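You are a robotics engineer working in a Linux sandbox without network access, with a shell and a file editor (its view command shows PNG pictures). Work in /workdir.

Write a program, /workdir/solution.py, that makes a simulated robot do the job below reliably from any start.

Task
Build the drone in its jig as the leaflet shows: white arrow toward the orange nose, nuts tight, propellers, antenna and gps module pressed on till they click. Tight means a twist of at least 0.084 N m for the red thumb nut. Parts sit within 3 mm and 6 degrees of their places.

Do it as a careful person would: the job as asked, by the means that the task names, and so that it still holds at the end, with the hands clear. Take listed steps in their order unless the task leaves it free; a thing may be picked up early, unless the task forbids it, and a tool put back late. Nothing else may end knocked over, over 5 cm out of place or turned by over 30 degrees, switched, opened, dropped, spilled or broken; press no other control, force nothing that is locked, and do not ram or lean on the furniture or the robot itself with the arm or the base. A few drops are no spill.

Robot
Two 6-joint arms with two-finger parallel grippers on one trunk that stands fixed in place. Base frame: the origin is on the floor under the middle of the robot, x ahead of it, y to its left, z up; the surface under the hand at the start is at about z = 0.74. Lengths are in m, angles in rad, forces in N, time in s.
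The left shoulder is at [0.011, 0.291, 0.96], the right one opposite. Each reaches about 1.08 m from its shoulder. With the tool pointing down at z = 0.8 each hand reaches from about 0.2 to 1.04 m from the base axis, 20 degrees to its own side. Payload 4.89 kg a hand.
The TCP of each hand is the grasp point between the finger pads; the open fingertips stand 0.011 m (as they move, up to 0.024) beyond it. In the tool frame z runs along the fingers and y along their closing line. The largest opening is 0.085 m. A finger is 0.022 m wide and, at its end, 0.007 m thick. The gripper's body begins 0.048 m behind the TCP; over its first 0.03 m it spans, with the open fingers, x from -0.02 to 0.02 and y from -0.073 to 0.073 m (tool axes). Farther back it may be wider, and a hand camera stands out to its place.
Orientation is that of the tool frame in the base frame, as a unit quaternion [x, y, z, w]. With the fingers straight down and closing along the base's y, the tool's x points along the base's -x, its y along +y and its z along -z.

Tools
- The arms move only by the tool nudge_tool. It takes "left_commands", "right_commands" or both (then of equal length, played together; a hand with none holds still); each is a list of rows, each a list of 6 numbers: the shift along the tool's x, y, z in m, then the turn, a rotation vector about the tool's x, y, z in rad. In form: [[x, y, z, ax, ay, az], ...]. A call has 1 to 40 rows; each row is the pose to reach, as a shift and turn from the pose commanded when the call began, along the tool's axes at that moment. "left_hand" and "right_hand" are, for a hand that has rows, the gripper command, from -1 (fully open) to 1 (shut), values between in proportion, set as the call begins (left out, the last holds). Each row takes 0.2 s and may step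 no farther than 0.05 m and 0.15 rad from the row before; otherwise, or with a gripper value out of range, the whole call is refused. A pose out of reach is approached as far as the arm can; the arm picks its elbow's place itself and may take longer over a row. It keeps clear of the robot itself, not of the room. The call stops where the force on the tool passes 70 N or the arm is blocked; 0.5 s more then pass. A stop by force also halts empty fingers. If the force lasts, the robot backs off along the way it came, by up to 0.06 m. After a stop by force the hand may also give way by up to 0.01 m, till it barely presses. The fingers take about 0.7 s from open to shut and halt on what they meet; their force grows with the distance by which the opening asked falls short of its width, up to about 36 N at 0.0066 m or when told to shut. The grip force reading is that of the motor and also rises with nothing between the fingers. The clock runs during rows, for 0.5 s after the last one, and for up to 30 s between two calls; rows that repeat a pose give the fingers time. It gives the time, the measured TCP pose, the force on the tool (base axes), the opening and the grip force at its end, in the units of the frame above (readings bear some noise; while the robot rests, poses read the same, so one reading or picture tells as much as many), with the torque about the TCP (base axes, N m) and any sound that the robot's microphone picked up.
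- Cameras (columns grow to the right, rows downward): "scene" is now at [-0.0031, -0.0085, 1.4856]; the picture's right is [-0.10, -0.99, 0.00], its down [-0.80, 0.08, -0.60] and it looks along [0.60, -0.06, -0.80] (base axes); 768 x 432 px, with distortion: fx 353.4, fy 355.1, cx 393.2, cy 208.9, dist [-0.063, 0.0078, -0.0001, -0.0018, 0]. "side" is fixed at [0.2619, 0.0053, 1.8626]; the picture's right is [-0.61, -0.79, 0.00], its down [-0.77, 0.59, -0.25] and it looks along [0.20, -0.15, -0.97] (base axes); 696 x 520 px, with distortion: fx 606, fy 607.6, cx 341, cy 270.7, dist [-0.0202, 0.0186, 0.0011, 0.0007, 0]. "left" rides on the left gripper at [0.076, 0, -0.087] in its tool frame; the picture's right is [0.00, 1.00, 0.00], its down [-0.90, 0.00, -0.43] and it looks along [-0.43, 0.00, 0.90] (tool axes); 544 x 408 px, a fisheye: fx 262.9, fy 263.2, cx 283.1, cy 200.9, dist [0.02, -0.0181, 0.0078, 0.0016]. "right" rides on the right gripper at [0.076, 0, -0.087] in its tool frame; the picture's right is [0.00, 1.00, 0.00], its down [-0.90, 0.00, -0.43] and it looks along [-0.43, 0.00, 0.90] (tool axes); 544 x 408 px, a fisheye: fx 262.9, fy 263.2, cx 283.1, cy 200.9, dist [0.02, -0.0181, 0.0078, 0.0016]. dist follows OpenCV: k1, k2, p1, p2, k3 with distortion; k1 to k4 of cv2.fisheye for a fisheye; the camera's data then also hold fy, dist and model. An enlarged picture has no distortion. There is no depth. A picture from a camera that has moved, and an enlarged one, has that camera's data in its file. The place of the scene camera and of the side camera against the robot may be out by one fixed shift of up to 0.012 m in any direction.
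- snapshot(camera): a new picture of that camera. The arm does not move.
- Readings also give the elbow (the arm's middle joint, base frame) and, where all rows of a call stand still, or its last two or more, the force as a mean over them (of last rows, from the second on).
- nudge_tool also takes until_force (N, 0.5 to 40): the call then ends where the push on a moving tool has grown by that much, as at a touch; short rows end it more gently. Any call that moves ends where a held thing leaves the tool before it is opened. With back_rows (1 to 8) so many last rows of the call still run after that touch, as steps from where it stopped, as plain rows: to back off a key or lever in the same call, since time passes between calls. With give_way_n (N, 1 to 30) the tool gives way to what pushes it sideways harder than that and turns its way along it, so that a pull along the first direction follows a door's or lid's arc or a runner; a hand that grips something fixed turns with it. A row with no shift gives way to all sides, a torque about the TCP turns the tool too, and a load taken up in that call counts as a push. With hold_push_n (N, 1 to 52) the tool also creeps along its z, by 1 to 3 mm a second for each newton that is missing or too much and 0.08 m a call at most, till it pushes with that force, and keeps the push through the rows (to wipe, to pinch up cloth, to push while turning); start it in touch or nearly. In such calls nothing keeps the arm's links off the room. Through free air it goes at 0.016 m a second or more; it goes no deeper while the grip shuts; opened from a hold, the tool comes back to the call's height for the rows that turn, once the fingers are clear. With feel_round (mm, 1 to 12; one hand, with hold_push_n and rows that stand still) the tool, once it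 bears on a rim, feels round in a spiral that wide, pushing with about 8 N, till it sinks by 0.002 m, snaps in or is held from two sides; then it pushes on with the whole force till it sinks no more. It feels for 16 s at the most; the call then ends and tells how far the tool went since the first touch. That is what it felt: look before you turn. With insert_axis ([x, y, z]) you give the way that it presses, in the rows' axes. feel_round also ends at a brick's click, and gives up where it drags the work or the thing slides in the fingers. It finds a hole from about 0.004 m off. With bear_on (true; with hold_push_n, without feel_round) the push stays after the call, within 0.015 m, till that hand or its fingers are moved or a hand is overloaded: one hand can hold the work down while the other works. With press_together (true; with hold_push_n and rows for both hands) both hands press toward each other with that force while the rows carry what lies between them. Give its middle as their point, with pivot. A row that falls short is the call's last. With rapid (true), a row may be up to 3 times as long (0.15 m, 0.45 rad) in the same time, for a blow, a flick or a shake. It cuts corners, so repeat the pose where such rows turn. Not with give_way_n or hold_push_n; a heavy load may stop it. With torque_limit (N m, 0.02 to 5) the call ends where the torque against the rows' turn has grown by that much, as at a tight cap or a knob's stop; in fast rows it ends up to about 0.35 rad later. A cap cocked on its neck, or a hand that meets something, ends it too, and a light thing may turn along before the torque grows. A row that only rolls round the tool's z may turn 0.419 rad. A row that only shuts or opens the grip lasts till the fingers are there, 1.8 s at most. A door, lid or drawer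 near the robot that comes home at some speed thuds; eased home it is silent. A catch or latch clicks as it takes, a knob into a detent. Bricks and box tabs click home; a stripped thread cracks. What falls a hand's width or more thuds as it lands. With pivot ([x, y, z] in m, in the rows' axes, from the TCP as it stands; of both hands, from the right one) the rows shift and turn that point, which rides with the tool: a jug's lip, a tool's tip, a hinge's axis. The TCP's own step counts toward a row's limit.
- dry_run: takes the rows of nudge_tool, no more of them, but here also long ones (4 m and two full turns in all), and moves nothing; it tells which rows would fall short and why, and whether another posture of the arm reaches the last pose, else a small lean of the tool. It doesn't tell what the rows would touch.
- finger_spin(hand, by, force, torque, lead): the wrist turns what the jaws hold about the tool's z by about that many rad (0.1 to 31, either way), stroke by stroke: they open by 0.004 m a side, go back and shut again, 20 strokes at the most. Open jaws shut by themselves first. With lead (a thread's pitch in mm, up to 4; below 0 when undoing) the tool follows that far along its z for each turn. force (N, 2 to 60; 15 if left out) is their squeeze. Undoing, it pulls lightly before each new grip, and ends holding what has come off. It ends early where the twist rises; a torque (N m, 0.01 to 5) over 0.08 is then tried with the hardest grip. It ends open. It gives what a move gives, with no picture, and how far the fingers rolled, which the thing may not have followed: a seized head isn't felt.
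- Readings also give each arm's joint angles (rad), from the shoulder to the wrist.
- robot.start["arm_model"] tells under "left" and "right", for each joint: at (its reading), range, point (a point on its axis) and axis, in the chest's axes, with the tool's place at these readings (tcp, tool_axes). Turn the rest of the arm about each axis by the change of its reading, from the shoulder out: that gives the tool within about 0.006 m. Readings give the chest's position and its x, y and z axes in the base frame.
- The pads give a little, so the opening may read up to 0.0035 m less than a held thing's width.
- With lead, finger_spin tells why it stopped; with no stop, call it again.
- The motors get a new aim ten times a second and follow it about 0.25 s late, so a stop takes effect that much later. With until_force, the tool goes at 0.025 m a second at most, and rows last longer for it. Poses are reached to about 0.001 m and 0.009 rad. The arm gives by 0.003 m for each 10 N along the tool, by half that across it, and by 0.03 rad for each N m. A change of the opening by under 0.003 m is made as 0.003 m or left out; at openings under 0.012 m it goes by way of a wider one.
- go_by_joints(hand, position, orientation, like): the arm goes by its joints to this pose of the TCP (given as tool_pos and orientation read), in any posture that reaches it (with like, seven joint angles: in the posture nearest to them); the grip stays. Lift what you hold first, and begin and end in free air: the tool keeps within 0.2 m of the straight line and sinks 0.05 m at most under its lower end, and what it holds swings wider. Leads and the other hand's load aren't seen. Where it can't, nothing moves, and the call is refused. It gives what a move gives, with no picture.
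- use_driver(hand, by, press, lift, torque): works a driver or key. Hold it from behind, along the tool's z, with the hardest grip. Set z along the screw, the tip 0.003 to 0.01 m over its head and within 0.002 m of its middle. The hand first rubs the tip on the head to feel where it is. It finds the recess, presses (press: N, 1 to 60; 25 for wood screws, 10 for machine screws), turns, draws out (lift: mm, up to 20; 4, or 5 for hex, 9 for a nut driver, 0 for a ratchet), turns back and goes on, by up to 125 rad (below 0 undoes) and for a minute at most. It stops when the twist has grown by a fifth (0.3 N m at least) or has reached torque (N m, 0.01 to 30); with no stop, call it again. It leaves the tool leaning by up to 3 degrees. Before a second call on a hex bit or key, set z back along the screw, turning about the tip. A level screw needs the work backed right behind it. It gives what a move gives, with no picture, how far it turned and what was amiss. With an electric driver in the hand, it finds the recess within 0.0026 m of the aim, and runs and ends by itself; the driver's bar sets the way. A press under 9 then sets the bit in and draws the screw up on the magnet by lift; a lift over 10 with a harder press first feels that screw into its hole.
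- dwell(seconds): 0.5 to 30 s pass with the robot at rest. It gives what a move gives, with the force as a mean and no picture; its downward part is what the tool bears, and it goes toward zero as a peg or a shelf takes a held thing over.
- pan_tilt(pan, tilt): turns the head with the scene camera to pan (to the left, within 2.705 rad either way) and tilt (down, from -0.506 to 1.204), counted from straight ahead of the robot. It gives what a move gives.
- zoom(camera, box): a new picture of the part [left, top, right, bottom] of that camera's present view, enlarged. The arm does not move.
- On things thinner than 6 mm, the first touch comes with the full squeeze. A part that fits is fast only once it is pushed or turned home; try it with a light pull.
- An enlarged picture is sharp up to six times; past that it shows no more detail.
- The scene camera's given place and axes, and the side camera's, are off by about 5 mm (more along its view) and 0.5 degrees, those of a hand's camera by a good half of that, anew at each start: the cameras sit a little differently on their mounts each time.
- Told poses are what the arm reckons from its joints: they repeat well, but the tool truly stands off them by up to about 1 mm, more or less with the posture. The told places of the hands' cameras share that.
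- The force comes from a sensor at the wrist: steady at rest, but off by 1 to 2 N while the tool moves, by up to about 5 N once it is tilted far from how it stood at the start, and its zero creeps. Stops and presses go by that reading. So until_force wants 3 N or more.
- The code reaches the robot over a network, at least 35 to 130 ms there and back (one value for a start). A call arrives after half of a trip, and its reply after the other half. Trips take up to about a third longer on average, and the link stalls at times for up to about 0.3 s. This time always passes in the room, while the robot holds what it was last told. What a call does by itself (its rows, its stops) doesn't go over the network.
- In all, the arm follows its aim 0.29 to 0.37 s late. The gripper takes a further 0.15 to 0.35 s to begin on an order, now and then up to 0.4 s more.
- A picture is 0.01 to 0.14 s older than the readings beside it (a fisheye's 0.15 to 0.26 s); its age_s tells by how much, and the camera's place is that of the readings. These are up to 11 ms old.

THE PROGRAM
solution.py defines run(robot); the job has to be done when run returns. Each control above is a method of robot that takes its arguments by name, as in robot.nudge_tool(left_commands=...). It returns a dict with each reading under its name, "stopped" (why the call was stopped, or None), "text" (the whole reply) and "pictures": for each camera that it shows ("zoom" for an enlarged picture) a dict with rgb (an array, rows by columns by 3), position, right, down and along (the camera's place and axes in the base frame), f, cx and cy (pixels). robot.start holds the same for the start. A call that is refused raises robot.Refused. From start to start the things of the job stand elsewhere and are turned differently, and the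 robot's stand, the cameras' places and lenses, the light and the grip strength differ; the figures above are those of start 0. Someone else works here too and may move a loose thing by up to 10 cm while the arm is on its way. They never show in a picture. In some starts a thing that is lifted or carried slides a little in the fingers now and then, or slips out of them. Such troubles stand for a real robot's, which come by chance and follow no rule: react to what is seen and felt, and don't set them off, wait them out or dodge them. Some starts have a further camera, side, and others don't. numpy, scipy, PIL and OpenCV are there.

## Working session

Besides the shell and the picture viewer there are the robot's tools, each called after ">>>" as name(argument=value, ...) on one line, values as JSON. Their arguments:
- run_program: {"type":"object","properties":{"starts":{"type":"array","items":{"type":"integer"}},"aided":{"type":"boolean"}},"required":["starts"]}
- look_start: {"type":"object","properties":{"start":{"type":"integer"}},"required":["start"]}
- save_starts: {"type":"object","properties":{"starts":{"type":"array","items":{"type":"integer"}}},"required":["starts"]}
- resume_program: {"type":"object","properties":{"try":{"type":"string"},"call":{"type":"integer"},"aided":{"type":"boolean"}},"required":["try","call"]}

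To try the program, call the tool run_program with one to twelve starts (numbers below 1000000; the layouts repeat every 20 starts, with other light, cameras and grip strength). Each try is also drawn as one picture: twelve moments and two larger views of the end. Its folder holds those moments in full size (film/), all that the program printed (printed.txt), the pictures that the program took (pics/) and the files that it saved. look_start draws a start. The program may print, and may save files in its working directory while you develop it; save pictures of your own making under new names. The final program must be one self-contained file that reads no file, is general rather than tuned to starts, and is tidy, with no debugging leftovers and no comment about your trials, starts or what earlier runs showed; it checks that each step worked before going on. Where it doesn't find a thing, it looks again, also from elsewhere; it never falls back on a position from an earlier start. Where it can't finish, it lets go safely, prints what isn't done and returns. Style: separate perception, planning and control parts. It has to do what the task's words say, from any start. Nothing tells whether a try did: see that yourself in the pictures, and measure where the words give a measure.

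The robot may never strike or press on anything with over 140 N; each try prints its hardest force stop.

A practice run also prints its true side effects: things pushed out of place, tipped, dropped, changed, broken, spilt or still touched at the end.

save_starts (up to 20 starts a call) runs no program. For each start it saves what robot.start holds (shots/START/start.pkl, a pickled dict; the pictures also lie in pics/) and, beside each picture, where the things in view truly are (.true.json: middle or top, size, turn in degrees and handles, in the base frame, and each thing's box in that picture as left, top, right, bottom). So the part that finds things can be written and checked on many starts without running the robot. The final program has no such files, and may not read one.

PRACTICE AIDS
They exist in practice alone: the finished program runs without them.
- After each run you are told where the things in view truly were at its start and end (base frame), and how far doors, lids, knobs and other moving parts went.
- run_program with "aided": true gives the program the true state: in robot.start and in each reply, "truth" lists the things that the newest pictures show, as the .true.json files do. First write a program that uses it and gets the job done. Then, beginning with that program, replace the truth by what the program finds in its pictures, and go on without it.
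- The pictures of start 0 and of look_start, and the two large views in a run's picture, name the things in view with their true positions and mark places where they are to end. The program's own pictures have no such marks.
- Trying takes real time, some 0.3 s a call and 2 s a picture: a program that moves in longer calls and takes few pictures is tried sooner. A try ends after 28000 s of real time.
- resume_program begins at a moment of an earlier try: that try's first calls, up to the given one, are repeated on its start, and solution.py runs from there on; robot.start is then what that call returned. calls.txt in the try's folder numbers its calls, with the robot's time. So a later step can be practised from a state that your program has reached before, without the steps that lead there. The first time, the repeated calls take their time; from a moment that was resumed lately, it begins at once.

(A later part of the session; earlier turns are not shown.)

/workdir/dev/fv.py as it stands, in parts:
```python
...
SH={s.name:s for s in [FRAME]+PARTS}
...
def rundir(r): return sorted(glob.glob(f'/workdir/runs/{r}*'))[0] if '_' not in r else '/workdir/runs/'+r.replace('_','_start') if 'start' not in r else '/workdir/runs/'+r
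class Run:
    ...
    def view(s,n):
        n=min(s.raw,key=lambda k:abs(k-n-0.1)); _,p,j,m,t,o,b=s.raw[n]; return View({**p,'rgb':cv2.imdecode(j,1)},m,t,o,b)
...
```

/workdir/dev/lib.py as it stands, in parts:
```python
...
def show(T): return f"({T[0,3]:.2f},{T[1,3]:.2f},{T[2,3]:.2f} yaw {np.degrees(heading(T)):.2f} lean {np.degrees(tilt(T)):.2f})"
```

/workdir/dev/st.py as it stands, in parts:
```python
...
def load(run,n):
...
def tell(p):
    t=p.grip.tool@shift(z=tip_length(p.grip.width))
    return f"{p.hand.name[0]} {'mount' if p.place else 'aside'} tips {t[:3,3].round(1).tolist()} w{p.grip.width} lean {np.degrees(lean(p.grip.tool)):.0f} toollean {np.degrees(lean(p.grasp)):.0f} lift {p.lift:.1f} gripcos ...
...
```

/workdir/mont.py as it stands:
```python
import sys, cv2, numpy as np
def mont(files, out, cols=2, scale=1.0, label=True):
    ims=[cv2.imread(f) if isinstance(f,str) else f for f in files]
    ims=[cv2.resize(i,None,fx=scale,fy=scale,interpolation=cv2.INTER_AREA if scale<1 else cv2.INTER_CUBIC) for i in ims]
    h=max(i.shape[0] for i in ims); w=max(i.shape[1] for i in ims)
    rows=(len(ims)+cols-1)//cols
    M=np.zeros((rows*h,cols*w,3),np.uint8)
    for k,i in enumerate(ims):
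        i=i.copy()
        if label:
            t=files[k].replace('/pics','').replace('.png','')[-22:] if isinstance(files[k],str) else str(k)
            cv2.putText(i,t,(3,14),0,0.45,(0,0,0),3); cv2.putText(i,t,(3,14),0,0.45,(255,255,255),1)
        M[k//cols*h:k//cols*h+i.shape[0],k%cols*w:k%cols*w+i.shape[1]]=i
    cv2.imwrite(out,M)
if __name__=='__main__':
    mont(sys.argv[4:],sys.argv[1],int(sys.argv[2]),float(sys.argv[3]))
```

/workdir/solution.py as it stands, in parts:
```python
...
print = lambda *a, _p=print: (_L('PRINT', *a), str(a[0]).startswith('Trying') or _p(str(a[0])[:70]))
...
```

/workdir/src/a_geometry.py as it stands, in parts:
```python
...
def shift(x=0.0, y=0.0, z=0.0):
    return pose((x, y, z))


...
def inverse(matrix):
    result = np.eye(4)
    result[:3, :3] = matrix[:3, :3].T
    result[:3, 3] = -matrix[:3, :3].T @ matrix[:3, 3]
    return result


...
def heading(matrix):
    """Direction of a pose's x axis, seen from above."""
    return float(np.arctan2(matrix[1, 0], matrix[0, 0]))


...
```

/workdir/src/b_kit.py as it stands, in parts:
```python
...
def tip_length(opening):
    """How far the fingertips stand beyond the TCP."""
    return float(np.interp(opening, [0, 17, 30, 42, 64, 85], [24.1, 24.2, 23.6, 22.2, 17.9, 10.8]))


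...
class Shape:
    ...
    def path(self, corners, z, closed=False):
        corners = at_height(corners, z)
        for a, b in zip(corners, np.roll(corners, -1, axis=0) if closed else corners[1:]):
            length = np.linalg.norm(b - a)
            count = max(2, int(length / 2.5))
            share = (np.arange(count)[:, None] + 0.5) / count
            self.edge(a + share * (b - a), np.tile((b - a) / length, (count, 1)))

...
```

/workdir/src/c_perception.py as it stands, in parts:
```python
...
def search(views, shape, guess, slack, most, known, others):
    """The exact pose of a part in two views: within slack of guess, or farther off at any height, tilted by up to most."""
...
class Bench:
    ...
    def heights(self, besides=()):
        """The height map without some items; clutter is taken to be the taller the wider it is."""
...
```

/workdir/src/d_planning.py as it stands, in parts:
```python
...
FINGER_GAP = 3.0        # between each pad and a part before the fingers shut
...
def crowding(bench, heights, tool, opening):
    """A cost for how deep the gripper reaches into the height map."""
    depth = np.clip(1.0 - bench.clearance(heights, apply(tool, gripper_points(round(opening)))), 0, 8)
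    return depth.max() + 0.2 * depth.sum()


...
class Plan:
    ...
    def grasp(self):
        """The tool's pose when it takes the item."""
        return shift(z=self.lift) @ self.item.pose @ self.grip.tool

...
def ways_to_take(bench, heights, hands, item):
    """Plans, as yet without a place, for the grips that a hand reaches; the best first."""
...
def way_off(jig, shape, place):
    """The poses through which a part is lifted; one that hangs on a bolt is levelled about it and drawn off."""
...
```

```bash
cd /workdir && cat src/z_debug.py build.py dev/st.py dev/sm.py dev/lg.sh; ls dev
```

```text
# ---- development only ----
import pickle as _pk, time as _time, os as _os, sys as _sys, traceback as _tb
_D = dict(n=0, k=0, log=None, t0=_time.time(), rig=None)
_OPT = dict(resume=None, stop=None, skip='', drops=0, most=7, quick='', only='')
#OPT#
def _L(*a):
    if _D['log'] is None: _D['log'] = open('log.txt', 'w')
    _D['log'].write(f"[{_D['n']}] " + ' '.join(map(str, a)) + '\n'); _D['log'].flush()
def _show(T, tool=False): return f"({T[0,3]:.1f},{T[1,3]:.1f},{T[2,3]:.1f} y{np.degrees(heading(T)):.1f} l{np.degrees(tilt(T) if T[2,2] > -0.3 or not tool else lean(T)):.1f})"
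def _d(A, B):
    e = untwist(inverse(A) @ B); return "d(" + " ".join(f"{v:.2f}" for v in e[:3]) + " | " + " ".join(f"{v:.1f}" for v in np.degrees(e[3:])) + ")"
def _who(skip=2):
    f = _sys._getframe(skip); names = []
    while f and len(names) < 2:
        n = f.f_code.co_name
        if not n.startswith(('_', '<')) and n not in ('play', 'call', 'nudge'): names.append(n)
        f = f.f_back
    return '<'.join(names)
_call = Rig.call
def _rcall(self, name, **a):
    r = _call(self, name, **a); _D['n'] += 1
    if name != 'zoom':
        h = next((h for h in self.hands if h.name + '_commands' in a or a.get('hand') == h.name), self.hands[0])
        rows = a.get(h.name + '_commands', [])
        o = {k: (round(v, 3) if isinstance(v, float) else v) for k, v in a.items() if not k.endswith('_commands') and k not in ('rapid', 'hand')}
        _L(f"t{r['clock']:.0f} {h.name[0]} {_who()} r{len(rows)} {o or ''} -> {_show(h.pose, True)} F{np.round(h.reading('ft_force'), 1).tolist()} w{h.opening:.1f}", ('STOP ' + r['stopped'].replace('stopped in ', '').replace('the force on the tool changed by as much as was asked', 'touch').split('; the commanded')[0][:150]) if r['stopped'] else '')
        with open('texts.txt', 'a') as f: f.write(f"[{_D['n']}] {r['text']}\n")
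        extra = [l for l in r['text'].split('\n') if l.strip() and not l.startswith(('clock', 'left', 'right', 'chest', 'head', 'stopped', 'strokes', 'stops so far'))]
        if extra: _L('   TEXT', ' / '.join(extra)[:400])
    return r
Rig.call = _rcall
_vinit = View.__init__
def _view(self, picture, mount, tool, opening, bias=(0, 0, 0)):
    _vinit(self, picture, mount, tool, opening, bias); self.n = _D['n']
    if picture.get('model') != 'fisheye':
        with open('views.pkl', 'ab') as f: _pk.dump((self.n, {k: v for k, v in picture.items() if k != 'rgb'}, cv2.imencode('.jpg', self.rgb, [1, 97])[1], mount, tool, opening, np.array(bias)), f)
View.__init__ = _view
_fit = fit_edges
def _fit_edges(views, shape, guess, spread, reach=1.2, others=(), mount_spread=(0, 0)):
    f = _fit(views, shape, guess, spread, reach, others, mount_spread)
    _L(f"   fit {_who()} {shape.name} v{[v.n for v in views]} {_show(f.pose)} s{f.support:.2f} {_d(guess, f.pose)}")
    with open('fits.pkl', 'ab') as o:
        _pk.dump(dict(n=_D['n'], who=_who(), views=[v.n for v in views], shape=shape.name, guess=guess, spread=spread, reach=reach, pose=f.pose, support=f.support,
                      others=[(p, next(s.name for s in [FRAME] + PARTS if s.solids is so)) for p, so in others]), o)
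    return f
fit_edges = _fit_edges
_minit = Mishap.__init__
def _mishap(self, *a): _minit(self, *a); _L('MISHAP', *a)
Mishap.__init__ = _mishap
class _P(_pk.Pickler):
    def persistent_id(self, o):
        if isinstance(o, Shape): return ('shape', o.name)
        if isinstance(o, Rig): return ('rig',)
        if isinstance(o, Hand): return ('hand', o.name)
        if isinstance(o, type) and o.__name__ in ('Item', 'Place', 'Bench', 'Grip', 'Plan', 'Solid'): return ('class', o.__name__)
def _save(job):
    _os.makedirs('state', exist_ok=True)
    with open(f"state/{_D['n']}.pkl", 'wb') as f:
        d = {k: v for k, v in job.__dict__.items() if k not in ('rig', 'hands')}
        import io, zlib
        b = io.BytesIO(); _P(b).dump((d, [(h.mount, h.bias) for h in job.hands])); f.write(zlib.compress(b.getvalue(), 1))
def _load(job, path):
    import io, zlib
    class U(_pk.Unpickler):
        def persistent_load(self, i):
            return {'shape': lambda: next(s for s in [FRAME] + PARTS if s.name == i[1]), 'rig': lambda: job.rig,
                    'hand': lambda: next(h for h in job.hands if h.name == i[1]), 'class': lambda: globals()[i[1]]}[i[0]]()
    d, hs = U(io.BytesIO(zlib.decompress(open(path, 'rb').read()))).load()
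    job.__dict__.update(d)
    job.bench.__dict__.setdefault('fallen', set())
    if isinstance(job.in_work, Place): job.in_work = None
    fresh = sum(leaflet(Place(FRAME, None, np.eye(4), 0)), [])
    for p, q in zip(sum(job.steps, []), fresh): p.seat, p.depth = q.seat, q.depth
    for h, (m, b) in zip(job.hands, hs): h.mount, h.bias = m, b
_pick = Job.take
def _jpick(self, plan, *a):
    _save(self)
    _L(f"=== {plan.item.shape.name} {plan.hand.name} at {_show(plan.item.pose)} cost {plan.cost:.1f} cpu {_time.process_time():.0f} real {_time.time() - _D['t0']:.0f}")
    if _OPT['stop'] == plan.item.shape.name: raise SystemExit
    p = _pick(self, plan, *a); t = p.grip.tool @ shift(z=tip_length(p.grip.width))
    _L(f"   plan {p.hand.name} {'mount' if p.place else 'ASIDE'} at {t[:3, 3].round(1).tolist()} side {np.degrees(heading(t)):.0f} lean {np.degrees(lean(p.grip.tool)):.0f} lift {p.lift:.1f} cost {p.cost:.1f} item {_show(p.item.pose)}"); return p
Job.take = _jpick
_begin = Job.begin
def _jbegin(self, k):
    if _OPT['resume']:
        _D['n'] = int(_os.path.basename(_OPT['resume'])[:-4]); _load(self, _OPT['resume'])
    else:
        _begin(self, k)
        _L('items', [(i.shape.name[:5], *i.key[:2].round().astype(int).tolist()) for i in self.bench.items], [h.bias.round(2) for h in self.hands])
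Job.begin = _jbegin
_gap = Hand.gap
_lower = Job.lower
def _jlower(self, plan, seat, feel):
    r = _lower(self, plan, seat, feel); _L(f"   lower {plan.item.shape.name} {r} gap {plan.hand.gap(seat):.1f}"); return r
Job.lower = _jlower
print = lambda *a, _p=print: (_L('PRINT', *a), str(a[0]).startswith('Trying') or _p(str(a[0])[:70]))
_do = Job.do
def _jdo(self, places):
    if places[0].shape.name not in _OPT['skip']: _do(self, places)
Job.do = _jdo
_follow = Hand.follow
def _hfollow(self, corners, opening=None, within=6.0):
    it, f, names = self.item, _sys._getframe(1), []
    while f: names.append(f.f_code.co_name); f = f.f_back
    if it and _OPT['drops'] and 'bring' in names and names[0] in ('travel', 'hover') and not hasattr(it, 'tried') and _OPT['only'] in it.shape.name:
        it.tried = True
        rng = _D.setdefault('rng', np.random.default_rng(int(abs(self.lens.rgb.sum()) % 100000)))
        if rng.random() < float(_OPT['drops']) and _D['k'] < int(_OPT['most']):
            _D['k'] += 1
            poses = paced([self.pose, *corners], 25, 0.2)
            k = max(0, len(poses) - 1 - int(rng.uniform(0, 1) * min(len(poses), 9)))
            if k: _follow(self, poses[:k], None, np.inf)
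            _L(f"   DROP {it.shape.name} row {k}/{len(poses)} at {_show(self.pose @ self.held)}")
            self.item = None
            self.play((poses[k:] + poses[-1:] * 4)[:4], self.opening + 9, rapid=True)
            self.item = it
            self.set_fingers(0); self.set_fingers(0)
            _L('   DROP failed')
    return _follow(self, corners, opening, within)
Hand.follow = _hfollow
if _OPT['quick']:
    Job.screw_down = lambda self, hand: None
    _sits = sits
    sits = lambda shape, where, seat: _sits(shape, where, seat) or shape is NUT and _sits(shape, shift(z=-3) @ where, seat)
_run = run
def run(robot):
    if _OPT['resume']:
        st = _pk.load(open(_os.path.dirname(_os.path.dirname(_OPT['resume'])) + '/start.pkl', 'rb'))
        now = dict(robot.start); robot.start.update(st)
        _rinit = Rig.__init__
        def init(self, robot):
            _rinit(self, robot); self.readings.update(now)
        Rig.__init__ = init
    _pk.dump(dict(robot.start) if not _OPT['resume'] else st, open('start.pkl', 'wb'))
    try: _run(robot)
    except SystemExit: pass
    except Exception:
        _L(_tb.format_exc()); print(_tb.format_exc()[-120:])
    _L(f"END cpu {_time.process_time():.0f} real {_time.time() - _D['t0']:.0f}")
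import glob,sys
# python3 build.py [final | key=value ...]
final=sys.argv[1:]==['final']
s=''.join(open(f).read() for f in sorted(glob.glob('/workdir/src/[a-y]_*.py')))
if not final:
    s+=open('/workdir/src/z_debug.py').read().replace('#OPT#','_OPT.update(%r)'%dict(a.split('=') for a in sys.argv[1:]))
compile(s,'solution.py','exec')
open('/workdir/solution.py','w').write(s); print(len(s.split('\n')),'lines')
from fv import *
import io,zlib
class H: pass
def load(run,n):
    d=rundir(run); st=pickle.load(open(d+'/start.pkl','rb')); hands=[]
    for nm in ('left','right'):
        h=H(); h.name=nm; h.arm=ArmModel(st,nm); h.pose=tool_down((600,250*np.sign(h.arm.shoulder[1]),1000),np.pi); hands.append(h)
    class U(pickle.Unpickler):
        def persistent_load(self,i): return SH[i[1]] if i[0]=='shape' else globals()[i[1]] if i[0]=='class' else None
    j,_=U(io.BytesIO(zlib.decompress(open(f'{d}/state/{n}.pkl','rb').read()))).load()
    j['bench'].__dict__.setdefault('fallen',set())
    return j,hands
def tell(p):
    t=p.grip.tool@shift(z=tip_length(p.grip.width))
    return f"{p.hand.name[0]} {'mount' if p.place else 'aside'} tips {t[:3,3].round(1).tolist()} w{p.grip.width} lean {np.degrees(lean(p.grip.tool)):.0f} toollean {np.degrees(lean(p.grasp)):.0f} lift {p.lift:.1f} gripcost {p.grip.cost:.1f} cost {p.cost:.1f}"
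if __name__=='__main__':
    j,hands=load('017_19',618); b=j['bench']; R=Run('017_19')
    print([(i.shape.name,show(i.pose)) for i in b.items if i.shape is ANTENNA])
    others=[f for f in R.fits if f['n']==603][0]['others']; print(len(others))
    it=b.loose()[0]
    for ns in ((601,603),(620,622)):
        it.pose=search([R.view(n) for n in ns],YELLOW,np.array([700,20,770.]),np.pi,[],others).pose
        t0=time.time(); T=ways_to_take(b,b.heights([it]),hands,it); print(len(T),round(time.time()-t0,1))
        for p in T[:4]: print('  ',tell(p),approach_length(b,p))
        p=T[0]; h=p.hand; h.item,h.held,h.opening=it,p.held,p.grip.width; print(show(free_spot(b,hands,h,b.items[0].pose)))
# summary of runs: python3 dev/sm.py 015 [full]
import glob,sys,re
for d in sorted(glob.glob(f'/workdir/runs/{sys.argv[1]}*'),key=lambda d:int(d.split('start')[1])):
    try: L=open(d+'/log.txt').read().split('\n')
    except FileNotFoundError: print(d,'no log'); continue
    out=[]
    for i,l in enumerate(L):
        n=l[1:l.index(']')] if l.startswith('[') and ']' in l else ''
        if '] === ' in l:
            m=re.search(r'=== (\w)\w* ?(\w)?\w* (left|right)',l); nm=l.split('=== ')[1].split(' ')
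            out.append({'motor':'a','clamp':'C','speed':'E','flight':'F','camera':'P','tail':'T','top':'O','thumb':'n','gps':'G','antenna':'A','pink':'p','yellow':'y'}[nm[0]])
        elif '   plan ' in l and ' lean 0.0 ' not in l: out.append('^'+l.split(' lean ')[1].split()[0].replace('0.','.')+' ')
        elif 'MISHAP' in l: out.append(f' <{n}:'+l.split('MISHAP ')[1].replace('the ','').replace('stopped in ','').split(';')[0][:70]+'> ')
        elif 'lower ' in l and 'False' in l: out.append(f'[{n}:gap{l.split()[-1]}]')
        elif 'feel_round<' in l: out.append('~')
        elif 'put_aside' in l and 'advance' in l: out.append('_')
        elif 'Traceback' in l: out.append(f' CRASH@{n} '+[x for x in L[i:] if x and not x.startswith((' ','['))][0][:100])
        elif 'PRINT' in l and 'Trying' not in l: out.append(' '+l.split('PRINT ')[1][:40])
        elif '] END' in l: out.append(' '+l.split('END ')[1])
    print(d.split('/')[-1],''.join(out))
#!/bin/bash
# lg.sh run_start from to [width]
d=/workdir/runs/${1/_/_start}
grep -v "best_fit" $d/log.txt | awk -F'[][]' -v a=$2 -v b=$3 '$2>=a && $2<=b' | sed -e "s/'until_force': //; s/'right_hand': /h/; s/'left_hand': /h/; s/follow<//; s/advance<//" | cut -c1-${4:-200}
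arm0.pkl
blade.py
calx.py
crop.py
d1.py
d2.py
d3.py
d4.py
d5.py
d6.py
dfr.py
dimfit.py
dims.py
dry.py
e1.py
ed.py
fv.py
gps.py
gps2.py
lg.sh
lib.py
lifts.py
mount0.pkl
nut3.py
nuts.py
nutv.py
nutv2.py
props.py
rank.py
reach.py
refit.py
settle.py
slides.py
sm.py
st.py
stock.py
t1.py
t2.py
t3.py
t4.py
tri.py
twov.py
v1.py
v2.py
wrong.py
xlib.py
```

```bash
cd /workdir && cat dev/fv.py dev/rank.py dev/dry.py dev/xlib.py dev/stock.py | head -220; python3 dev/sm.py 017; python3 dev/sm.py 018 | cut -c1-900
```

```text
# python3 fv.py run n [n ...]   draws the fits made at these call numbers (n:k = only the k-th fit), or the plain view
from lib import *
import glob,os
SH={s.name:s for s in [FRAME]+PARTS}
def loadall(p):
    out=[]
    if not os.path.exists(p): return out
    with open(p,'rb') as f:
        while True:
            try: out.append(pickle.load(f))
            except EOFError: return out
def rundir(r): return sorted(glob.glob(f'/workdir/runs/{r}*'))[0] if '_' not in r else '/workdir/runs/'+r.replace('_','_start') if 'start' not in r else '/workdir/runs/'+r
class Run:
    def __init__(s,r):
        s.d=rundir(r); s.raw={e[0]:e for e in loadall(s.d+'/views.pkl')}; s.fits=loadall(s.d+'/fits.pkl')
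        for f in s.fits: f['others']=[(p,SH[n].solids) for p,n in f['others']]
    def view(s,n):
        n=min(s.raw,key=lambda k:abs(k-n-0.1)); _,p,j,m,t,o,b=s.raw[n]; return View({**p,'rgb':cv2.imdecode(j,1)},m,t,o,b)
if __name__=='__main__':
    ims=[]; k=float(os.environ.get('K',1)); cols=int(os.environ.get('C',3))
    for a in sys.argv[1:]:
        if '_' in a or (len(a)==3 and a[0]=='0') or a[0]=='r': R=Run(a.lstrip('r')); continue
        plain=a.endswith('p'); a=a.rstrip('p')
        n=int(a.split(':')[0]); fs=[f for f in R.fits if f['n']==n]
        if ':' in a: fs=[fs[int(a.split(':')[1])]]
        best={}
        for f in fs:
            if f['shape'] not in best or f['support']>best[f['shape']]['support']: best[f['shape']]=f
        v=R.view(n); im=cv2.resize(v.rgb[...,::-1],None,fx=k,fy=k,interpolation=cv2.INTER_CUBIC).copy()
        if not plain:
            for f in best.values(): draw(v,SH[f['shape']],f['pose'],f['others'],im,k)
        cv2.putText(im,f"{os.path.basename(R.d)} {n} "+' '.join(f"{f['support']:.2f}" for f in best.values()),(25,14),0,0.45,(255,255,0),1)
        ims.append(im)
    mont(ims,'/tmp/a.png',min(cols,len(ims)),label=False)
from fv import *
import collections
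out=[]
for s in sys.argv[1:]:
    R=Run(s); G=collections.defaultdict(list)
    for f in R.fits:
        if len(f['views'])==2 and 'locate' in f['who']: G[f['n'],f['shape']].append(f)
    for (n,name),fs in G.items():
        sh=SH[name]; views=[R.view(k) for k in fs[0]['views']]
        a=max(fs,key=lambda f:f['support'])
        if a['support']<0.5: continue
        fs=[f for f in fs if f['support']>0.4]
        out.append((s,n,name,[(f['pose'],f['support'],sum(visible_edges(v,sh,f['pose'],f['others']).sum() for v in views),match(views,sh,f['pose'],1)[0]) for f in fs]))
pickle.dump(out,open('/tmp/rank.pkl','wb'))
# plans the whole job offline from the survey pictures of a run
from fv import *
import sys
class H: pass
for s in map(int,sys.argv[2:]):
    R=Run(f'{sys.argv[1]}_{s}'); st=pickle.load(open(R.d+'/start.pkl','rb'))
    vs=[R.view(n) for n in sorted(R.raw)[:4]]
    b=Bench(find_mat(vs,None)); b.items=find_items(vs,FRAME,1,0,[],b.doubt); fr=b.items[0]; fr.mounted=True; fr.pose=shift(*fr.pose[:2,3],MAT_Z)@spin(heading(fr.pose)); b.take_stock(vs)
    hands=[]
    for n in ('left','right'):
        h=H(); h.name=n; h.arm=ArmModel(st,n); h.pose=tool_down((600,250*np.sign(h.arm.shoulder[1]),1000),np.pi); hands.append(h)
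    base=Place(FRAME,None,np.eye(4),0,item=fr); out=[]; t0=time.time()
    for places in leaflet(base):
        for _ in range(14):
            empty=[p for p in places if p.item is None]
            if not empty: break
            sh=empty[0].shape
            pl=choose(b,hands,b.loose(sh),[p for p in empty if p.shape is sh])
            if not pl: out.append('NONE:'+sh.name); empty[0].item=Item(sh,seat_of(empty[0]),True); continue
            bl=[i for i in in_the_way(b,pl.place) if i is not pl.item] if pl.place else []
            if bl: pl=choose(b,hands,bl[:1],[])
            it=pl.item; tag=it.shape.name[:2]+pl.hand.name[0].upper()+(f"^{pl.grip.lean}" if pl.grip.lean else '')
            if it.shape is ARM: tag+=f"x{(pl.grip.tool@shift(z=tip_length(pl.grip.width)))[0,3]:.0f}"
            if pl.place: it.pose,it.mounted,pl.place.item=pl.seat,True,it; out.append(tag+f"({pl.cost:.0f}"+(f",{pl.lift:.1f}" if pl.lift else "")+")")
            else:
                h=pl.hand; h.item,h.held,h.opening=it,pl.held,pl.grip.width; it.pose=free_spot(b,hands,h,fr.pose); it.moves+=1
                out.append(tag+f"_{'b' if bl else ''}({it.pose[0,3]:.0f},{it.pose[1,3]:.0f})")
    print(s,fr.pose[:2,3].round(),f"{time.time()-t0:.0f}s",' '.join(out))
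import numpy as np, cv2, time, pickle, os
from scipy.spatial.transform import Rotation as Rot
DOWN=np.array([[-1.,0,0],[0,1,0],[0,0,-1]])
def Rz(a): return Rot.from_rotvec([0,0,a]).as_matrix()
def Ry(a): return Rot.from_rotvec([0,a,0]).as_matrix()
def Rx(a): return Rot.from_rotvec([a,0,0]).as_matrix()
class X:
    def __init__(s,robot):
        s.robot=robot; s.r=robot.start; s.log=[]
    def pose(s,h):
        return np.array(s.r[h+'_tool_pos']),Rot.from_quat(s.r[h+'_orientation']).as_matrix()
    def move(s,h,p,R=None,step=0.045,astep=0.14,**kw):
        p0,R0=s.pose(h)
        if R is None: R=R0
        d=R0.T@(np.array(p)-p0); w=Rot.from_matrix(R0.T@R).as_rotvec()
        n=int(max(1,np.ceil(np.linalg.norm(d)/step),np.ceil(np.linalg.norm(w)/astep)))
        rows=[[float(v) for v in np.r_[d,w]*(k+1)/n] for k in range(n)]
        s.r=s.robot.nudge_tool(**{h+'_commands':rows},**kw)
        return s.r
    def proj(s,h,P):
        p,R=s.pose(h)
        q=R.T@(np.array(P)-p)-np.array([0.076,0,-0.087])
        c=np.array([q[1],-0.902*q[0]-0.4316*q[2],-0.4316*q[0]+0.902*q[2]])
        r=np.hypot(c[0],c[1]); th=np.arctan2(r,c[2])
        td=th*(1+0.02*th**2-0.0181*th**4+0.0078*th**6+0.0016*th**8)
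        return np.array([283.1+262.9*td*c[0]/r,200.9+263.2*td*c[1]/r])
    def zoom(s,h,P,k=4,tag=''):
        u,v=s.proj(h,P); w=272/k; hh=204/k
        r=s.robot.zoom(camera=h,box=[float(u-w),float(v-hh),float(u+w),float(v+hh)])
        s.log.append((tag,r['pictures']['zoom'],s.pose(h)))
        return r
    def save(s,name='log.pkl'): pickle.dump(s.log,open(name,'wb'))
from fv import *
import sys,lib
NM={'motor arm':ARM,'clamp':CLAMP,'speed':SPEED,'flight':FLIGHT,'pod':POD,'tail':TAIL,'top plate':TOP,'nut':NUT,'gps':GPS,'antenna':ANTENNA}
run=sys.argv[1]
for s in map(int,sys.argv[2:]):
    R=Run(f'{run}_{s}')
    th=json.load(open(f'/workdir/shots/{s%20}/pics/000_scene.true.json'))['things']
    vs=[R.view(n) for n in sorted(R.raw)[:4]]
    t0=time.time(); b=Bench(find_mat(vs,None)); b.items=find_items(vs,FRAME,1,0,[],b.doubt); b.items[0].mounted=True; b.take_stock(vs); out=[]
    for it in b.items:
        l=max(slide(v,it.shape,it.pose,3)[0] for v in vs if v.covers(v.project(it.key))[0])
        c=[np.array(t['centre'])*1000 for t in th for k,sh in NM.items() if k in t['name'] and sh is it.shape]
        e=min([apart(apply(it.pose,it.shape.middle),x) for x in c],default=0)
        out.append(f"{it.shape.name[:2]}{l*100:.0f}"+(f"(l{np.degrees(tilt(it.pose)):.0f})" if tilt(it.pose)>0.2 else '')+(f"!!{e:.0f}" if e>14 else ''))
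    print(s,len(b.items),f"{time.time()-t0:.0f}s",' '.join(out))
017_start1 aaa[80:gap28.9]a^-.15 CEFPTOnnnnGAp^.15 pyy The drone is built. cpu 28 real 4750
017_start2 aaan_n_a <116:left hand was stopped: row 8 (left hand): held thing left tool> aCEF <194:right hand was stopped: row 9 (right hand): held thing left tool> _ <197:flight controller has slipped out> FPTOnnnnGAppyy The drone is built. cpu 42 real 4875
017_start3 aaan_aC <122:fingers missed clamp plate> C <139:fingers missed clamp plate> CEFP[216:gap21.8]~TOnn[308:gap5.8]nn[375:gap6.4]GA <427:right hand was stopped: row 8 (right hand): held thing left tool> A^-1.0 ppy^.15 [515:gap7.9]~y The drone is built. cpu 45 real 4809
017_start4 a <30:motor arm has moved> aaa[93:gap29.5]n_a^.15 CEFPTOn <262:finger_spin was refused: controller broke call off>  <263:right hand was stopped: row 3 (right hand): held thing left tool> nnn[354:gap5.5]~n^-1.0 _n <400:thumb nut isn't where it was seen> n^-1.0  <419:left hand was stopped: row 14 (left hand): held thing left tool> nGAp^.15 [516:gap9.2]~py[560:gap7.0]y The drone is built. cpu 49 real 6191
017_start5 aaaaCEFPTOnnn[298:gap6.4]nG[368:gap2.3]Ap[416:gap4.2]~pyy The drone is built. cpu 32 real 4935
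017_start7 aaaa^-.3 CE <129:speed controller isn't where it was seen> EFPT^.15 [206:gap19.9]~O[231:gap9.0]~n[255:gap6.1]~nnn[358:gap5.9]GA^.15 pp[457:gap5.6]y^.15 y The drone is built. cpu 49 real 5720
017_start8 aaan_a^.55 _aCEFP[193:gap2.9]T^.15 Onnnn[357:gap7.0]GA^.15 ppy^.15 y The drone is built. cpu 30 real 4764
017_start10 aaaaC <107:fingers missed clamp plate> C <120:clamp plate has moved> C <137:fingers missed clamp plate> C <154:fingers missed clamp plate> C <171:fingers missed clamp plate> C <188:fingers missed clamp plate> CEFPTOnn[352:gap4.8]~n[391:gap5.6]~n[428:gap8.2]~GAp[506:gap7.6]pyy The drone is built. cpu 59 real 5111
017_start11 aaa^-.3 n_n_aCEFPTOnnnnG <364:gps module isn't where it was seen> G <380:gps module has moved> G <394:gps module isn't where it was seen> G <407:gps module isn't where it was seen> G <420:gps module isn't where it was seen> G <433:gps module isn't where it was seen> G <446:gps module isn't where it was seen> G <459:gps module isn't where it was seen> G <476:gps module isn't where it was seen> G <488:gps module isn't where it was seen>  <488:too many mishaps in a row>  Giving up: too many mishaps in a row. No cpu 50 real 4278
017_start19 aaa <68:fingers met something on their way to motor arm> a <85:fingers met something on their way to motor arm> aa <122:fingers met something on their way to motor arm> E_a^-.15 C^.15 EFPTO <271:top plate can't be lined up> _Onn[354:gap4.7]~n <382:thumb nut has moved> n[407:gap5.0]~n[446:gap6.5]GAp[524:gap7.7]py <566:left hand was stopped: row 18 (left hand): held thing left tool> y[589:gap9.3]~y <610:fingers missed yellow propeller> y <622:yellow propeller isn't where it was seen>  <630:no yellow propeller is seen> y <645:fingers met something on their way to yellow propeller> y <663:fingers met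 something on their way to yellow propeller>  <672:no yellow propeller is seen>  <680:no yellow propeller is seen> y <692:yellow propeller has moved>  <700:no yellow propeller is seen>  <708:no yellow propeller is seen>  <708:too many mishaps in a row>  Giving up: too many mishaps in a row. No cpu 63 real 5566
018_start20 aa <59:motor arm has slipped out of fingers> a[95:gap17.5] <110:motor arm doesn't sit in its place> a~a[155:gap29.7]aCEFPTO <291:top plate has slipped out of fingers> On[337:gap4.7]~n <361:thumb nut has slipped out of fingers> n <387:thumb nut has slipped out of fingers> n <408:fingers met something on their way to thumb nut> n <429:fingers met something on their way to thumb nut> n <450:fingers met something on their way to thumb nut> n <471:fingers met something on their way to thumb nut> n <492:fingers met something on their way to thumb nut> n <513:fingers met something on their way to thumb nut> n <534:fingers met something on their way to thumb nut> n^.25 _nnnGA <648:antenna has slipped out of fingers> A^.55  <690:antenna doesn't sit in its place> A^-2.0 _A <723:right hand fell short> A^-1.0  <743:tail mount isn't seen in its place> _A^.55 p <795:pink propeller has slip
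018_start26 a^-.15 an_aE_aCEFP <203:camera pod has slipped out of fingers> P^-2.5 _P^.5 _PTO <299:top plate has slipped out of fingers> On[338:gap4.3]n[361:gap9.2]~~n[389:gap8.9]~nGApypy The drone is built. cpu 60 real 2803
018_start29 a <37:motor arm has slipped out of fingers> aaa <109:motor arm has slipped out of fingers> a^-1.0 _aaC <197:clamp plate has slipped out of fingers> C <214:clamp plate isn't where it was seen> C <233:fingers missed clamp plate> C <247:nudge_tool was refused: row 1 steps farther than a row can> C <268:fingers missed clamp plate>  <270:nudge_tool was refused: row 1 steps farther than a row can> C <288:fingers missed clamp plate> C <301:clamp plate isn't where it was seen> C <324:fingers missed clamp plate> C <339:clamp plate has moved> C <352:clamp plate isn't where it was seen> C <372:fingers missed clamp plate> C <386:clamp plate has moved> C <406:fingers missed clamp plate>  <406:too many mishaps in a row>  Giving up: too many mishaps in a row. No cpu 290 real 1960
018_start32 aa <57:motor arm has slipped out of fingers> aaa <126:motor arm has slipped out of fingers> a^.15 CEF <211:flight controller has slipped out of fingers> FP <248:camera pod has slipped out of fingers> PTO <313:top plate has slipped out of fingers> On[354:gap4.4]n[377:gap8.6]n[400:gap4.8]~n[424:gap9.0]~G <446:gps module has slipped out of fingers> G <472:gps module has slipped out of fingers> GA^.15 pyy <586:yellow propeller has slipped out of fingers> yp^.15  The drone is built. cpu 170 real 3076
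018_start33 aaaE_aCEFPTO <224:top plate has slipped out of fingers> O^-2.0 _O <256:top plate isn't where it was seen> O <268:top plate isn't where it was seen> O <280:top plate isn't where it was seen> O <292:top plate isn't where it was seen> O <303:top plate isn't where it was seen> O <315:top plate isn't where it was seen> O <327:top plate isn't where it was seen> O <339:top plate isn't where it was seen> O <351:top plate isn't where it was seen> O <363:top plate isn't where it was seen> O <374:top plate isn't where it was seen> O <385:top plate isn't where it was seen> O <397:top plate isn't where it was seen>  <397:too many mishaps in a row>  Giving up: too many mishaps in a row. No cpu 200 real 1813
018_start34 a <37:motor arm has slipped out of fingers> a^-1.0 _aaa^.15  <121:motor arm has slipped out of fingers> a^.15 E_aC[208:gap23.6]EFPT^.15 On <324:fingers met something on their way to thumb nut> n <344:thumb nut has slipped out of fingers> n <370:thumb nut has slipped out of fingers> n <391:fingers met something on their way to thumb nut> n <411:fingers met something on their way to thumb nut> n <433:fingers met something on their way to thumb nut> n <453:fingers met something on their way to thumb nut> n <475:fingers met something on their way to thumb nut> n <496:fingers met something on their way to thumb nut> n <517:fingers met something on their way to thumb nut> n <537:fingers met something on their way to thumb nut> n <559:fingers met something on their way to thumb nut> n <579:fingers met something on their way to thumb nut> n <601:fingers met something on their way to 
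018_start35 a <34:fingers missed motor arm> aaa <96:motor arm has slipped out of fingers> a^.15  <121:motor arm has slipped out of fingers> a_an_n_a^-.3 C <232:clamp plate has slipped out of fingers>  <233:right hand was stopped: row 3 (right hand): held thing left tool> C^-1.5  <259:clamp plate has slipped out of fingers> C <295:clamp plate doesn't sit in its place> C <321:clamp plate doesn't sit in its place> C^.15  <354:clamp plate doesn't sit in its place> C <380:clamp plate doesn't sit in its place> C^-2.5 _C <420:fingers missed clamp plate> C^.15  <454:clamp plate doesn't sit in its place> C <478:fingers missed clamp plate> C <505:clamp plate doesn't sit in its place> C^.15  <531:clamp plate has slipped out of fingers> CE <561:speed controller isn't where it was seen> E <574:speed controller isn't where it was seen> E <599:speed controller doesn't sit in its place> E <618:speed con
018_start36 a <36:motor arm has slipped out of fingers> aaa^-2.5 _aa <128:motor arm isn't where it was seen> a^-2.5 _a <154:motor arm isn't where it was seen> aCEF <225:flight controller has moved> FPTOn <326:thumb nut has slipped out of fingers> n <346:fingers met something on their way to thumb nut> n <367:fingers met something on their way to thumb nut> n <388:fingers met something on their way to thumb nut> n <409:fingers met something on their way to thumb nut> n <430:fingers met something on their way to thumb nut> n <451:fingers met something on their way to thumb nut> n <472:fingers met something on their way to thumb nut> n <493:fingers met something on their way to thumb nut> n <514:fingers met something on their way to thumb nut> n <535:fingers met something on their way to thumb nut> n <556:fingers met something on their way to thumb nut> n <577:fingers met something on their
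018_start37 aa <58:motor arm has slipped out of fingers> a_aaaC <169:clamp plate has slipped out of fingers> C <186:left hand fell short> C <204:left hand fell short> C <222:left hand fell short> C <240:left hand fell short> C <258:left hand fell short> C <276:left hand fell short> C <294:left hand fell short> C^.15 _C^.15  <335:clamp plate has slipped out of fingers> C^.15 EF <400:flight controller has slipped out of fingers> F <423:fingers missed flight controller> FP <467:camera pod has slipped out of fingers> P <493:camera pod has slipped out of fingers> P <511:camera pod has moved> P <530:camera pod has moved> P^-2.5 _P^.5 _P^-2.5 _P^.5 _PTOn <670:thumb nut has slipped out of fingers> n <690:fingers met something on their way to thumb nut> n <711:fingers met something on their way to thumb nut> n <733:fingers met something on their way to thumb nut> n <754:fingers met something on t
018_start38 aaaaCEFPTOnn <253:thumb nut has slipped out of fingers> nn <298:thumb nut has slipped out of fingers> n~n[343:gap4.9]~G <374:gps module has slipped out of fingers> G^-2.5 _G^-1.0 _GAp <470:pink propeller has slipped out of fingers> pypy <562:yellow propeller has slipped out of fingers> y The drone is built. cpu 78 real 2772
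```

```bash
cd /workdir/dev && cat lib.py | head -50 && cat > c1.py <<'EOF'
from st import *
for run,n in (('018_35',253),('018_20',74),('018_20',110)):
    ns=sorted(int(os.path.basename(p)[:-4]) for p in glob.glob(rundir(run)+'/state/*.pkl'))
    k=max(x for x in ns if x<=n); j,hands=load(run,k); b=j['bench']; jig=b.items[0].pose
    R=Run(run); f=[f for f in R.fits if k<f['n']<=n+4 and f['support']>0.5]
    f=max(f,key=lambda f:(f['n'],f['support'])); sh=SH[f['shape']]
    print(run,k,f['n'],sh.name,show(f['pose']),f['support'],'jig',show(jig))
    for p in way_off(jig,sh,f['pose']): print('   ',show(p))
EOF
python3 c1.py
```

```text
# development only: loads the sources as one namespace
import glob,pickle,json,sys,time
sys.path.insert(0,'/workdir')
for _f in sorted(glob.glob('/workdir/src/[a-y]_*.py')): exec(compile(open(_f).read(),_f,'exec'),globals())
from mont import mont
cv2.setNumThreads(1)
def tp(pr): 
    T=np.eye(4); T[:3,:3]=pr[1]; T[:3,3]=pr[0]*1000; return T
def draw(view,shape,place,others=(),im=None,k=1,solids=False):
    if im is None: im=cv2.resize(view.rgb[...,::-1],None,fx=k,fy=k,interpolation=cv2.INTER_CUBIC).copy()
    if solids:
        for s in shape.solids:
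            h=cv2.convexHull(((view.project(apply(place,s.corners))+.5)*k-.5).astype(np.float32)); cv2.polylines(im,[(h*8).astype(np.int32)],True,(0,255,0),1,cv2.LINE_AA,3)
        return im
    sh=visible_edges(view,shape,place,others); P,_=shape.edges(apply(inverse(place),view.eye))
    for p in view.project(apply(place,P[sh])): cv2.circle(im,tuple((((p+.5)*k-.5)*16).astype(int)),int(14*k**.5),(0,255,0),-1,cv2.LINE_AA,4)
    return im
def draw_gripper(view,im,k=1):
    m=view.blind(1).astype(np.uint8); c,_=cv2.findContours(cv2.resize(m,None,fx=k,fy=k,interpolation=cv2.INTER_NEAREST),cv2.RETR_LIST,cv2.CHAIN_APPROX_SIMPLE); cv2.drawContours(im,c,-1,(0,255,255),1); return im
def show(T): return f"({T[0,3]:.2f},{T[1,3]:.2f},{T[2,3]:.2f} yaw {np.degrees(heading(T)):.2f} lean {np.degrees(tilt(T)):.2f})"
018_35 246 253 clamp plate (731.44,82.32,801.62 yaw -169.38 lean 148.31) 0.9285714285714286 jig (745.63,78.98,750.00 yaw 179.71 lean 0.00)
    (731.44,82.32,806.42 yaw -169.38 lean 148.31)
    (731.44,82.32,811.22 yaw -169.38 lean 148.31)
    (731.44,82.32,816.02 yaw -169.38 lean 148.31)
    (731.44,82.32,820.82 yaw -169.38 lean 148.31)
    (731.44,82.32,825.62 yaw -169.38 lean 148.31)
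018_20 72 78 motor arm (626.46,-88.18,793.56 yaw 44.93 lean 18.48) 0.8133174791914387 jig (595.10,-119.55,750.00 yaw 179.83 lean 0.00)
    (626.52,-88.13,794.93 yaw 44.92 lean 16.17)
    (626.57,-88.08,796.31 yaw 44.91 lean 13.86)
    (626.63,-88.02,797.68 yaw 44.90 lean 11.55)
    (626.69,-87.97,799.07 yaw 44.89 lean 9.24)
    (626.74,-87.91,800.45 yaw 44.89 lean 6.93)
    (626.80,-87.86,801.84 yaw 44.89 lean 4.62)
    (626.86,-87.80,803.23 yaw 44.88 lean 2.31)
    (626.92,-87.74,804.62 yaw 44.88 lean 0.00)
    (626.92,-87.74,807.95 yaw 44.88 lean 0.00)
    (626.92,-87.74,811.29 yaw 44.88 lean 0.00)
    (626.92,-87.74,814.62 yaw 44.88 lean 0.00)
018_20 72 110 motor arm (627.39,-87.58,766.52 yaw 44.31 lean 3.27) 0.7413127413127413 jig (595.10,-119.55,750.00 yaw 179.83 lean 0.00)
    (627.40,-87.57,766.77 yaw 44.30 lean 2.86)
    (627.41,-87.57,767.01 yaw 44.30 lean 2.45)
    (627.42,-87.56,767.26 yaw 44.30 lean 2.04)
    (627.43,-87.55,767.51 yaw 44.30 lean 1.63)
    (627.44,-87.54,767.75 yaw 44.30 lean 1.22)
    (627.46,-87.53,768.00 yaw 44.29 lean 0.82)
    (627.47,-87.52,768.25 yaw 44.29 lean 0.41)
    (627.48,-87.51,768.49 yaw 44.29 lean 0.00)
    (627.48,-87.51,773.04 yaw 44.29 lean 0.00)
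    (627.48,-87.51,777.58 yaw 44.29 lean 0.00)
    (627.48,-87.51,782.13 yaw 44.29 lean 0.00)
    (627.48,-87.51,786.67 yaw 44.29 lean 0.00)
    (627.48,-87.51,791.22 yaw 44.29 lean 0.00)
    (627.48,-87.51,795.76 yaw 44.29 lean 0.00)
    (627.48,-87.51,800.31 yaw 44.29 lean 0.00)
    (627.48,-87.51,804.85 yaw 44.29 lean 0.00)
    (627.48,-87.51,809.40 yaw 44.29 lean 0.00)
```

```bash
cd /workdir/dev && cat > c2.py <<'EOF'
from st import *
for run,n in (('018_36',338),('018_34',382),('018_37',682),('018_20',400)):
    ns=sorted(int(os.path.basename(p)[:-4]) for p in glob.glob(rundir(run)+'/state/*.pkl'))
    k=min(ns,key=lambda x:abs(x-n)); j,hands=load(run,k); b=j['bench']; jig=b.items[0].pose
    it=j['in_work']; 
    if it is None: print(run,k,'no in_work'); continue
    print(run,k,it.shape.name,show(inverse(jig)@it.pose))
    b.failed_grips=[]
    for r in range(4):
        t0=time.time(); T=ways_to_take(b,b.heights([it]),hands,it); p=T[0]
        print('  ',len(T),f'{time.time()-t0:.1f}s',tell(p),'crowd',round(crowding(b,b.heights([it]),p.grasp,p.grip.width+2*FINGER_GAP),1),'side',round(np.degrees(heading(inverse(jig)@p.grasp))))
        b.failed_grips.append(p.grasp@shift(z=tip_length(p.grip.width)))
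EOF
python3 c2.py; K=0.6 C=4 python3 fv.py 018_36 340p 018_34 384p 018_37 684p 018_20 402p
```

```text
018_36 338 thumb nut (44.94,90.23,6.49 yaw 102.78 lean 94.49)
   25 0.1s r aside tips [1.2, 0.3, -0.9] w13.2 lean 72 toollean 27 lift 3.0 gripcost 24.5 cost 38.7 crowd 8.6 side -67
   35 0.1s r aside tips [2.5, -8.6, 5.5] w11 lean 90 toollean 11 lift 0.0 gripcost 40.0 cost 42.1 crowd 1.1 side 19
   32 0.1s r aside tips [1.2, -0.3, -0.9] w13.2 lean 72 toollean 27 lift 3.0 gripcost 24.5 cost 47.5 crowd 17.6 side -77
   38 0.1s r aside tips [3.3, 0.9, -0.3] w13.2 lean 86 toollean 18 lift 3.0 gripcost 33.0 cost 48.6 crowd 3.7 side -71
018_34 382 thumb nut (44.05,75.04,0.86 yaw 150.01 lean 0.61)
   140 0.1s r aside tips [7.7, 4.5, 8.3] w13.2 lean 29 toollean 29 lift 0.0 gripcost 11.5 cost 13.9 crowd 0.0 side 0
   136 0.2s l aside tips [8.9, -0.0, 8.3] w13.2 lean 29 toollean 29 lift 3.0 gripcost 11.5 cost 19.0 crowd 1.8 side -30
   132 0.2s r aside tips [0.0, 0.0, 2.5] w13.2 lean 0 toollean 1 lift 0.0 gripcost 0.0 cost 19.2 crowd 17.6 side 0
   136 0.2s r aside tips [6.9, -4.0, 4.0] w13.2 lean 0 toollean 1 lift 3.0 gripcost 7.0 cost 21.0 crowd 9.1 side -60
018_37 682 thumb nut (51.75,28.30,0.95 yaw -14.80 lean 0.83)
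   148 0.2s r aside tips [4.8, 4.8, 2.1] w13.2 lean 14 toollean 15 lift 0.0 gripcost 9.2 cost 38.7 crowd 28.3 side 30
   148 0.2s r aside tips [6.5, 1.8, 2.1] w13.2 lean 14 toollean 15 lift 1.5 gripcost 9.2 cost 44.0 crowd 32.0 side 0
   146 0.2s r aside tips [5.7, 5.7, 4.0] w13.2 lean 0 toollean 1 lift 0.0 gripcost 7.0 cost 47.1 crowd 32.2 side 30
   146 0.2s r aside tips [-1.0, -1.7, 4.5] w13.2 lean 29 toollean 29 lift 1.5 gripcost 7.5 cost 51.0 crowd 40.0 side 45
018_20 399 thumb nut (-21.24,52.81,-0.28 yaw -179.76 lean 7.41)
   142 0.2s r aside tips [-0.0, -8.0, 4.0] w13.2 lean 0 toollean 7 lift 0.0 gripcost 7.0 cost 19.1 crowd 11.0 side 90
   140 0.2s r aside tips [1.4, 2.4, 5.1] w13.2 lean 43 toollean 44 lift 3.0 gripcost 9.8 cost 22.0 crowd 5.7 side -113
   144 0.2s r aside tips [3.4, -5.9, 2.1] w13.2 lean 14 toollean 9 lift 0.0 gripcost 9.2 cost 24.0 crowd 13.7 side -59
   142 0.2s r aside tips [-4.0, -6.9, 4.0] w13.2 lean 0 toollean 7 lift 1.5 gripcost 7.0 cost 24.9 crowd 15.5 side 60
```

View /tmp/a.png

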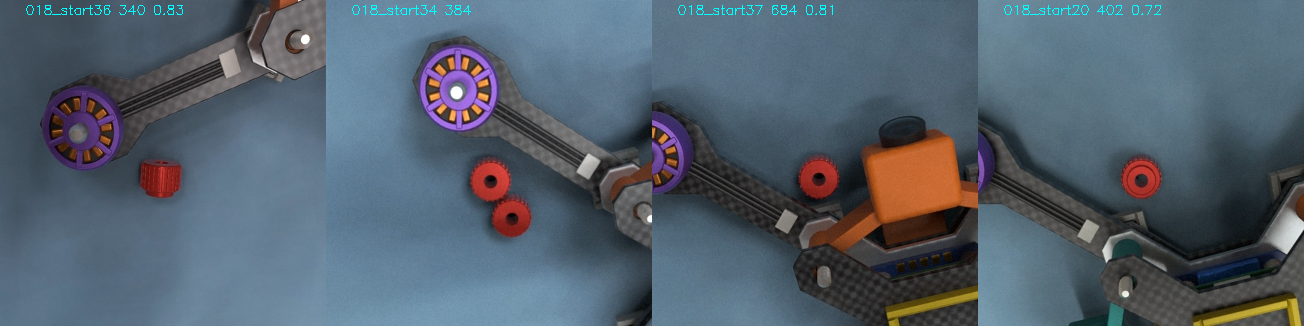

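```bash
cd /workdir/dev && cat > c3.py <<'EOF'
from st import *
def two(run,n,name=None):
    R=Run(run); fs=[f for f in R.fits if f['n']==n and len(f['views'])==2]
    f=max(fs,key=lambda f:f['support']); sh=SH[f['shape']]; views=[R.view(k) for k in f['views']]
    t0=time.time(); r=search(views,sh,fs[0]['guess'],10,np.pi,[],f['others'])
    print(run,n,sh.name,'old',show(f['pose']),round(f['support'],2),'new',show(r.pose),round(r.support,2),r.points,f'{time.time()-t0:.1f}s')
for a in sys.argv[1:]:
    run,n=a.split(':'); R=Run(run); ns=sorted({f['n'] for f in R.fits if len(f['views'])==2 and 'locate' in f['who']})
    two(run,min(ns,key=lambda k:abs(k-int(n))))
EOF
python3 c3.py 018_33:241 018_33:231 018_37:174 018_37:498 018_20:653 018_20:393 018_20:402 018_35:248 018_36:332 018_34:376
```

```text
018_33 241 top plate old (693.73,-237.72,769.34 yaw 177.44 lean 153.15) 0.93 new (693.43,-236.13,767.71 yaw 177.47 lean 26.73) 0.86 536 4.3s
018_33 229 top plate old (693.14,-236.38,767.97 yaw -2.51 lean 26.81) 0.9 new (693.06,-236.36,768.09 yaw 177.50 lean 26.84) 0.89 536 5.6s
018_37 174 clamp plate old (700.00,-80.03,794.73 yaw 79.74 lean 162.84) 0.91 new (699.00,-80.78,792.95 yaw 167.33 lean 17.35) 0.89 456 3.9s
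018_37 498 camera pod old (660.64,-70.10,794.63 yaw 178.95 lean 176.34) 0.79 new (662.13,-70.31,770.52 yaw 179.02 lean 3.68) 0.91 358 3.4s
018_20 653 antenna old (692.89,-168.14,757.01 yaw -6.72 lean 92.20) 0.81 new (613.24,-248.40,741.87 yaw 45.65 lean 72.17) 0.67 213 3.1s
018_20 392 thumb nut old (616.19,-172.43,749.72 yaw 0.07 lean 7.41) 0.8 new (616.46,-172.37,749.06 yaw 0.06 lean 7.72) 0.79 136 1.4s
018_20 404 thumb nut old (616.30,-172.01,748.86 yaw 0.22 lean 1.71) 0.73 new (616.45,-172.33,750.09 yaw -105.01 lean 0.20) 0.75 134 0.8s
018_35 251 clamp plate old (731.46,82.24,800.95 yaw -169.52 lean 148.29) 0.97 new (732.53,82.90,798.85 yaw -73.78 lean 31.97) 0.78 448 2.9s
018_36 331 thumb nut old (549.59,-109.08,756.49 yaw -77.41 lean 94.49) 0.74 new (549.79,-109.22,756.22 yaw -75.68 lean 96.79) 0.69 126 1.4s
018_34 375 thumb nut old (752.26,-44.42,750.86 yaw -30.00 lean 0.61) 0.8 new (754.01,-46.18,749.51 yaw 0.20 lean 12.37) 0.82 130 1.6s
```

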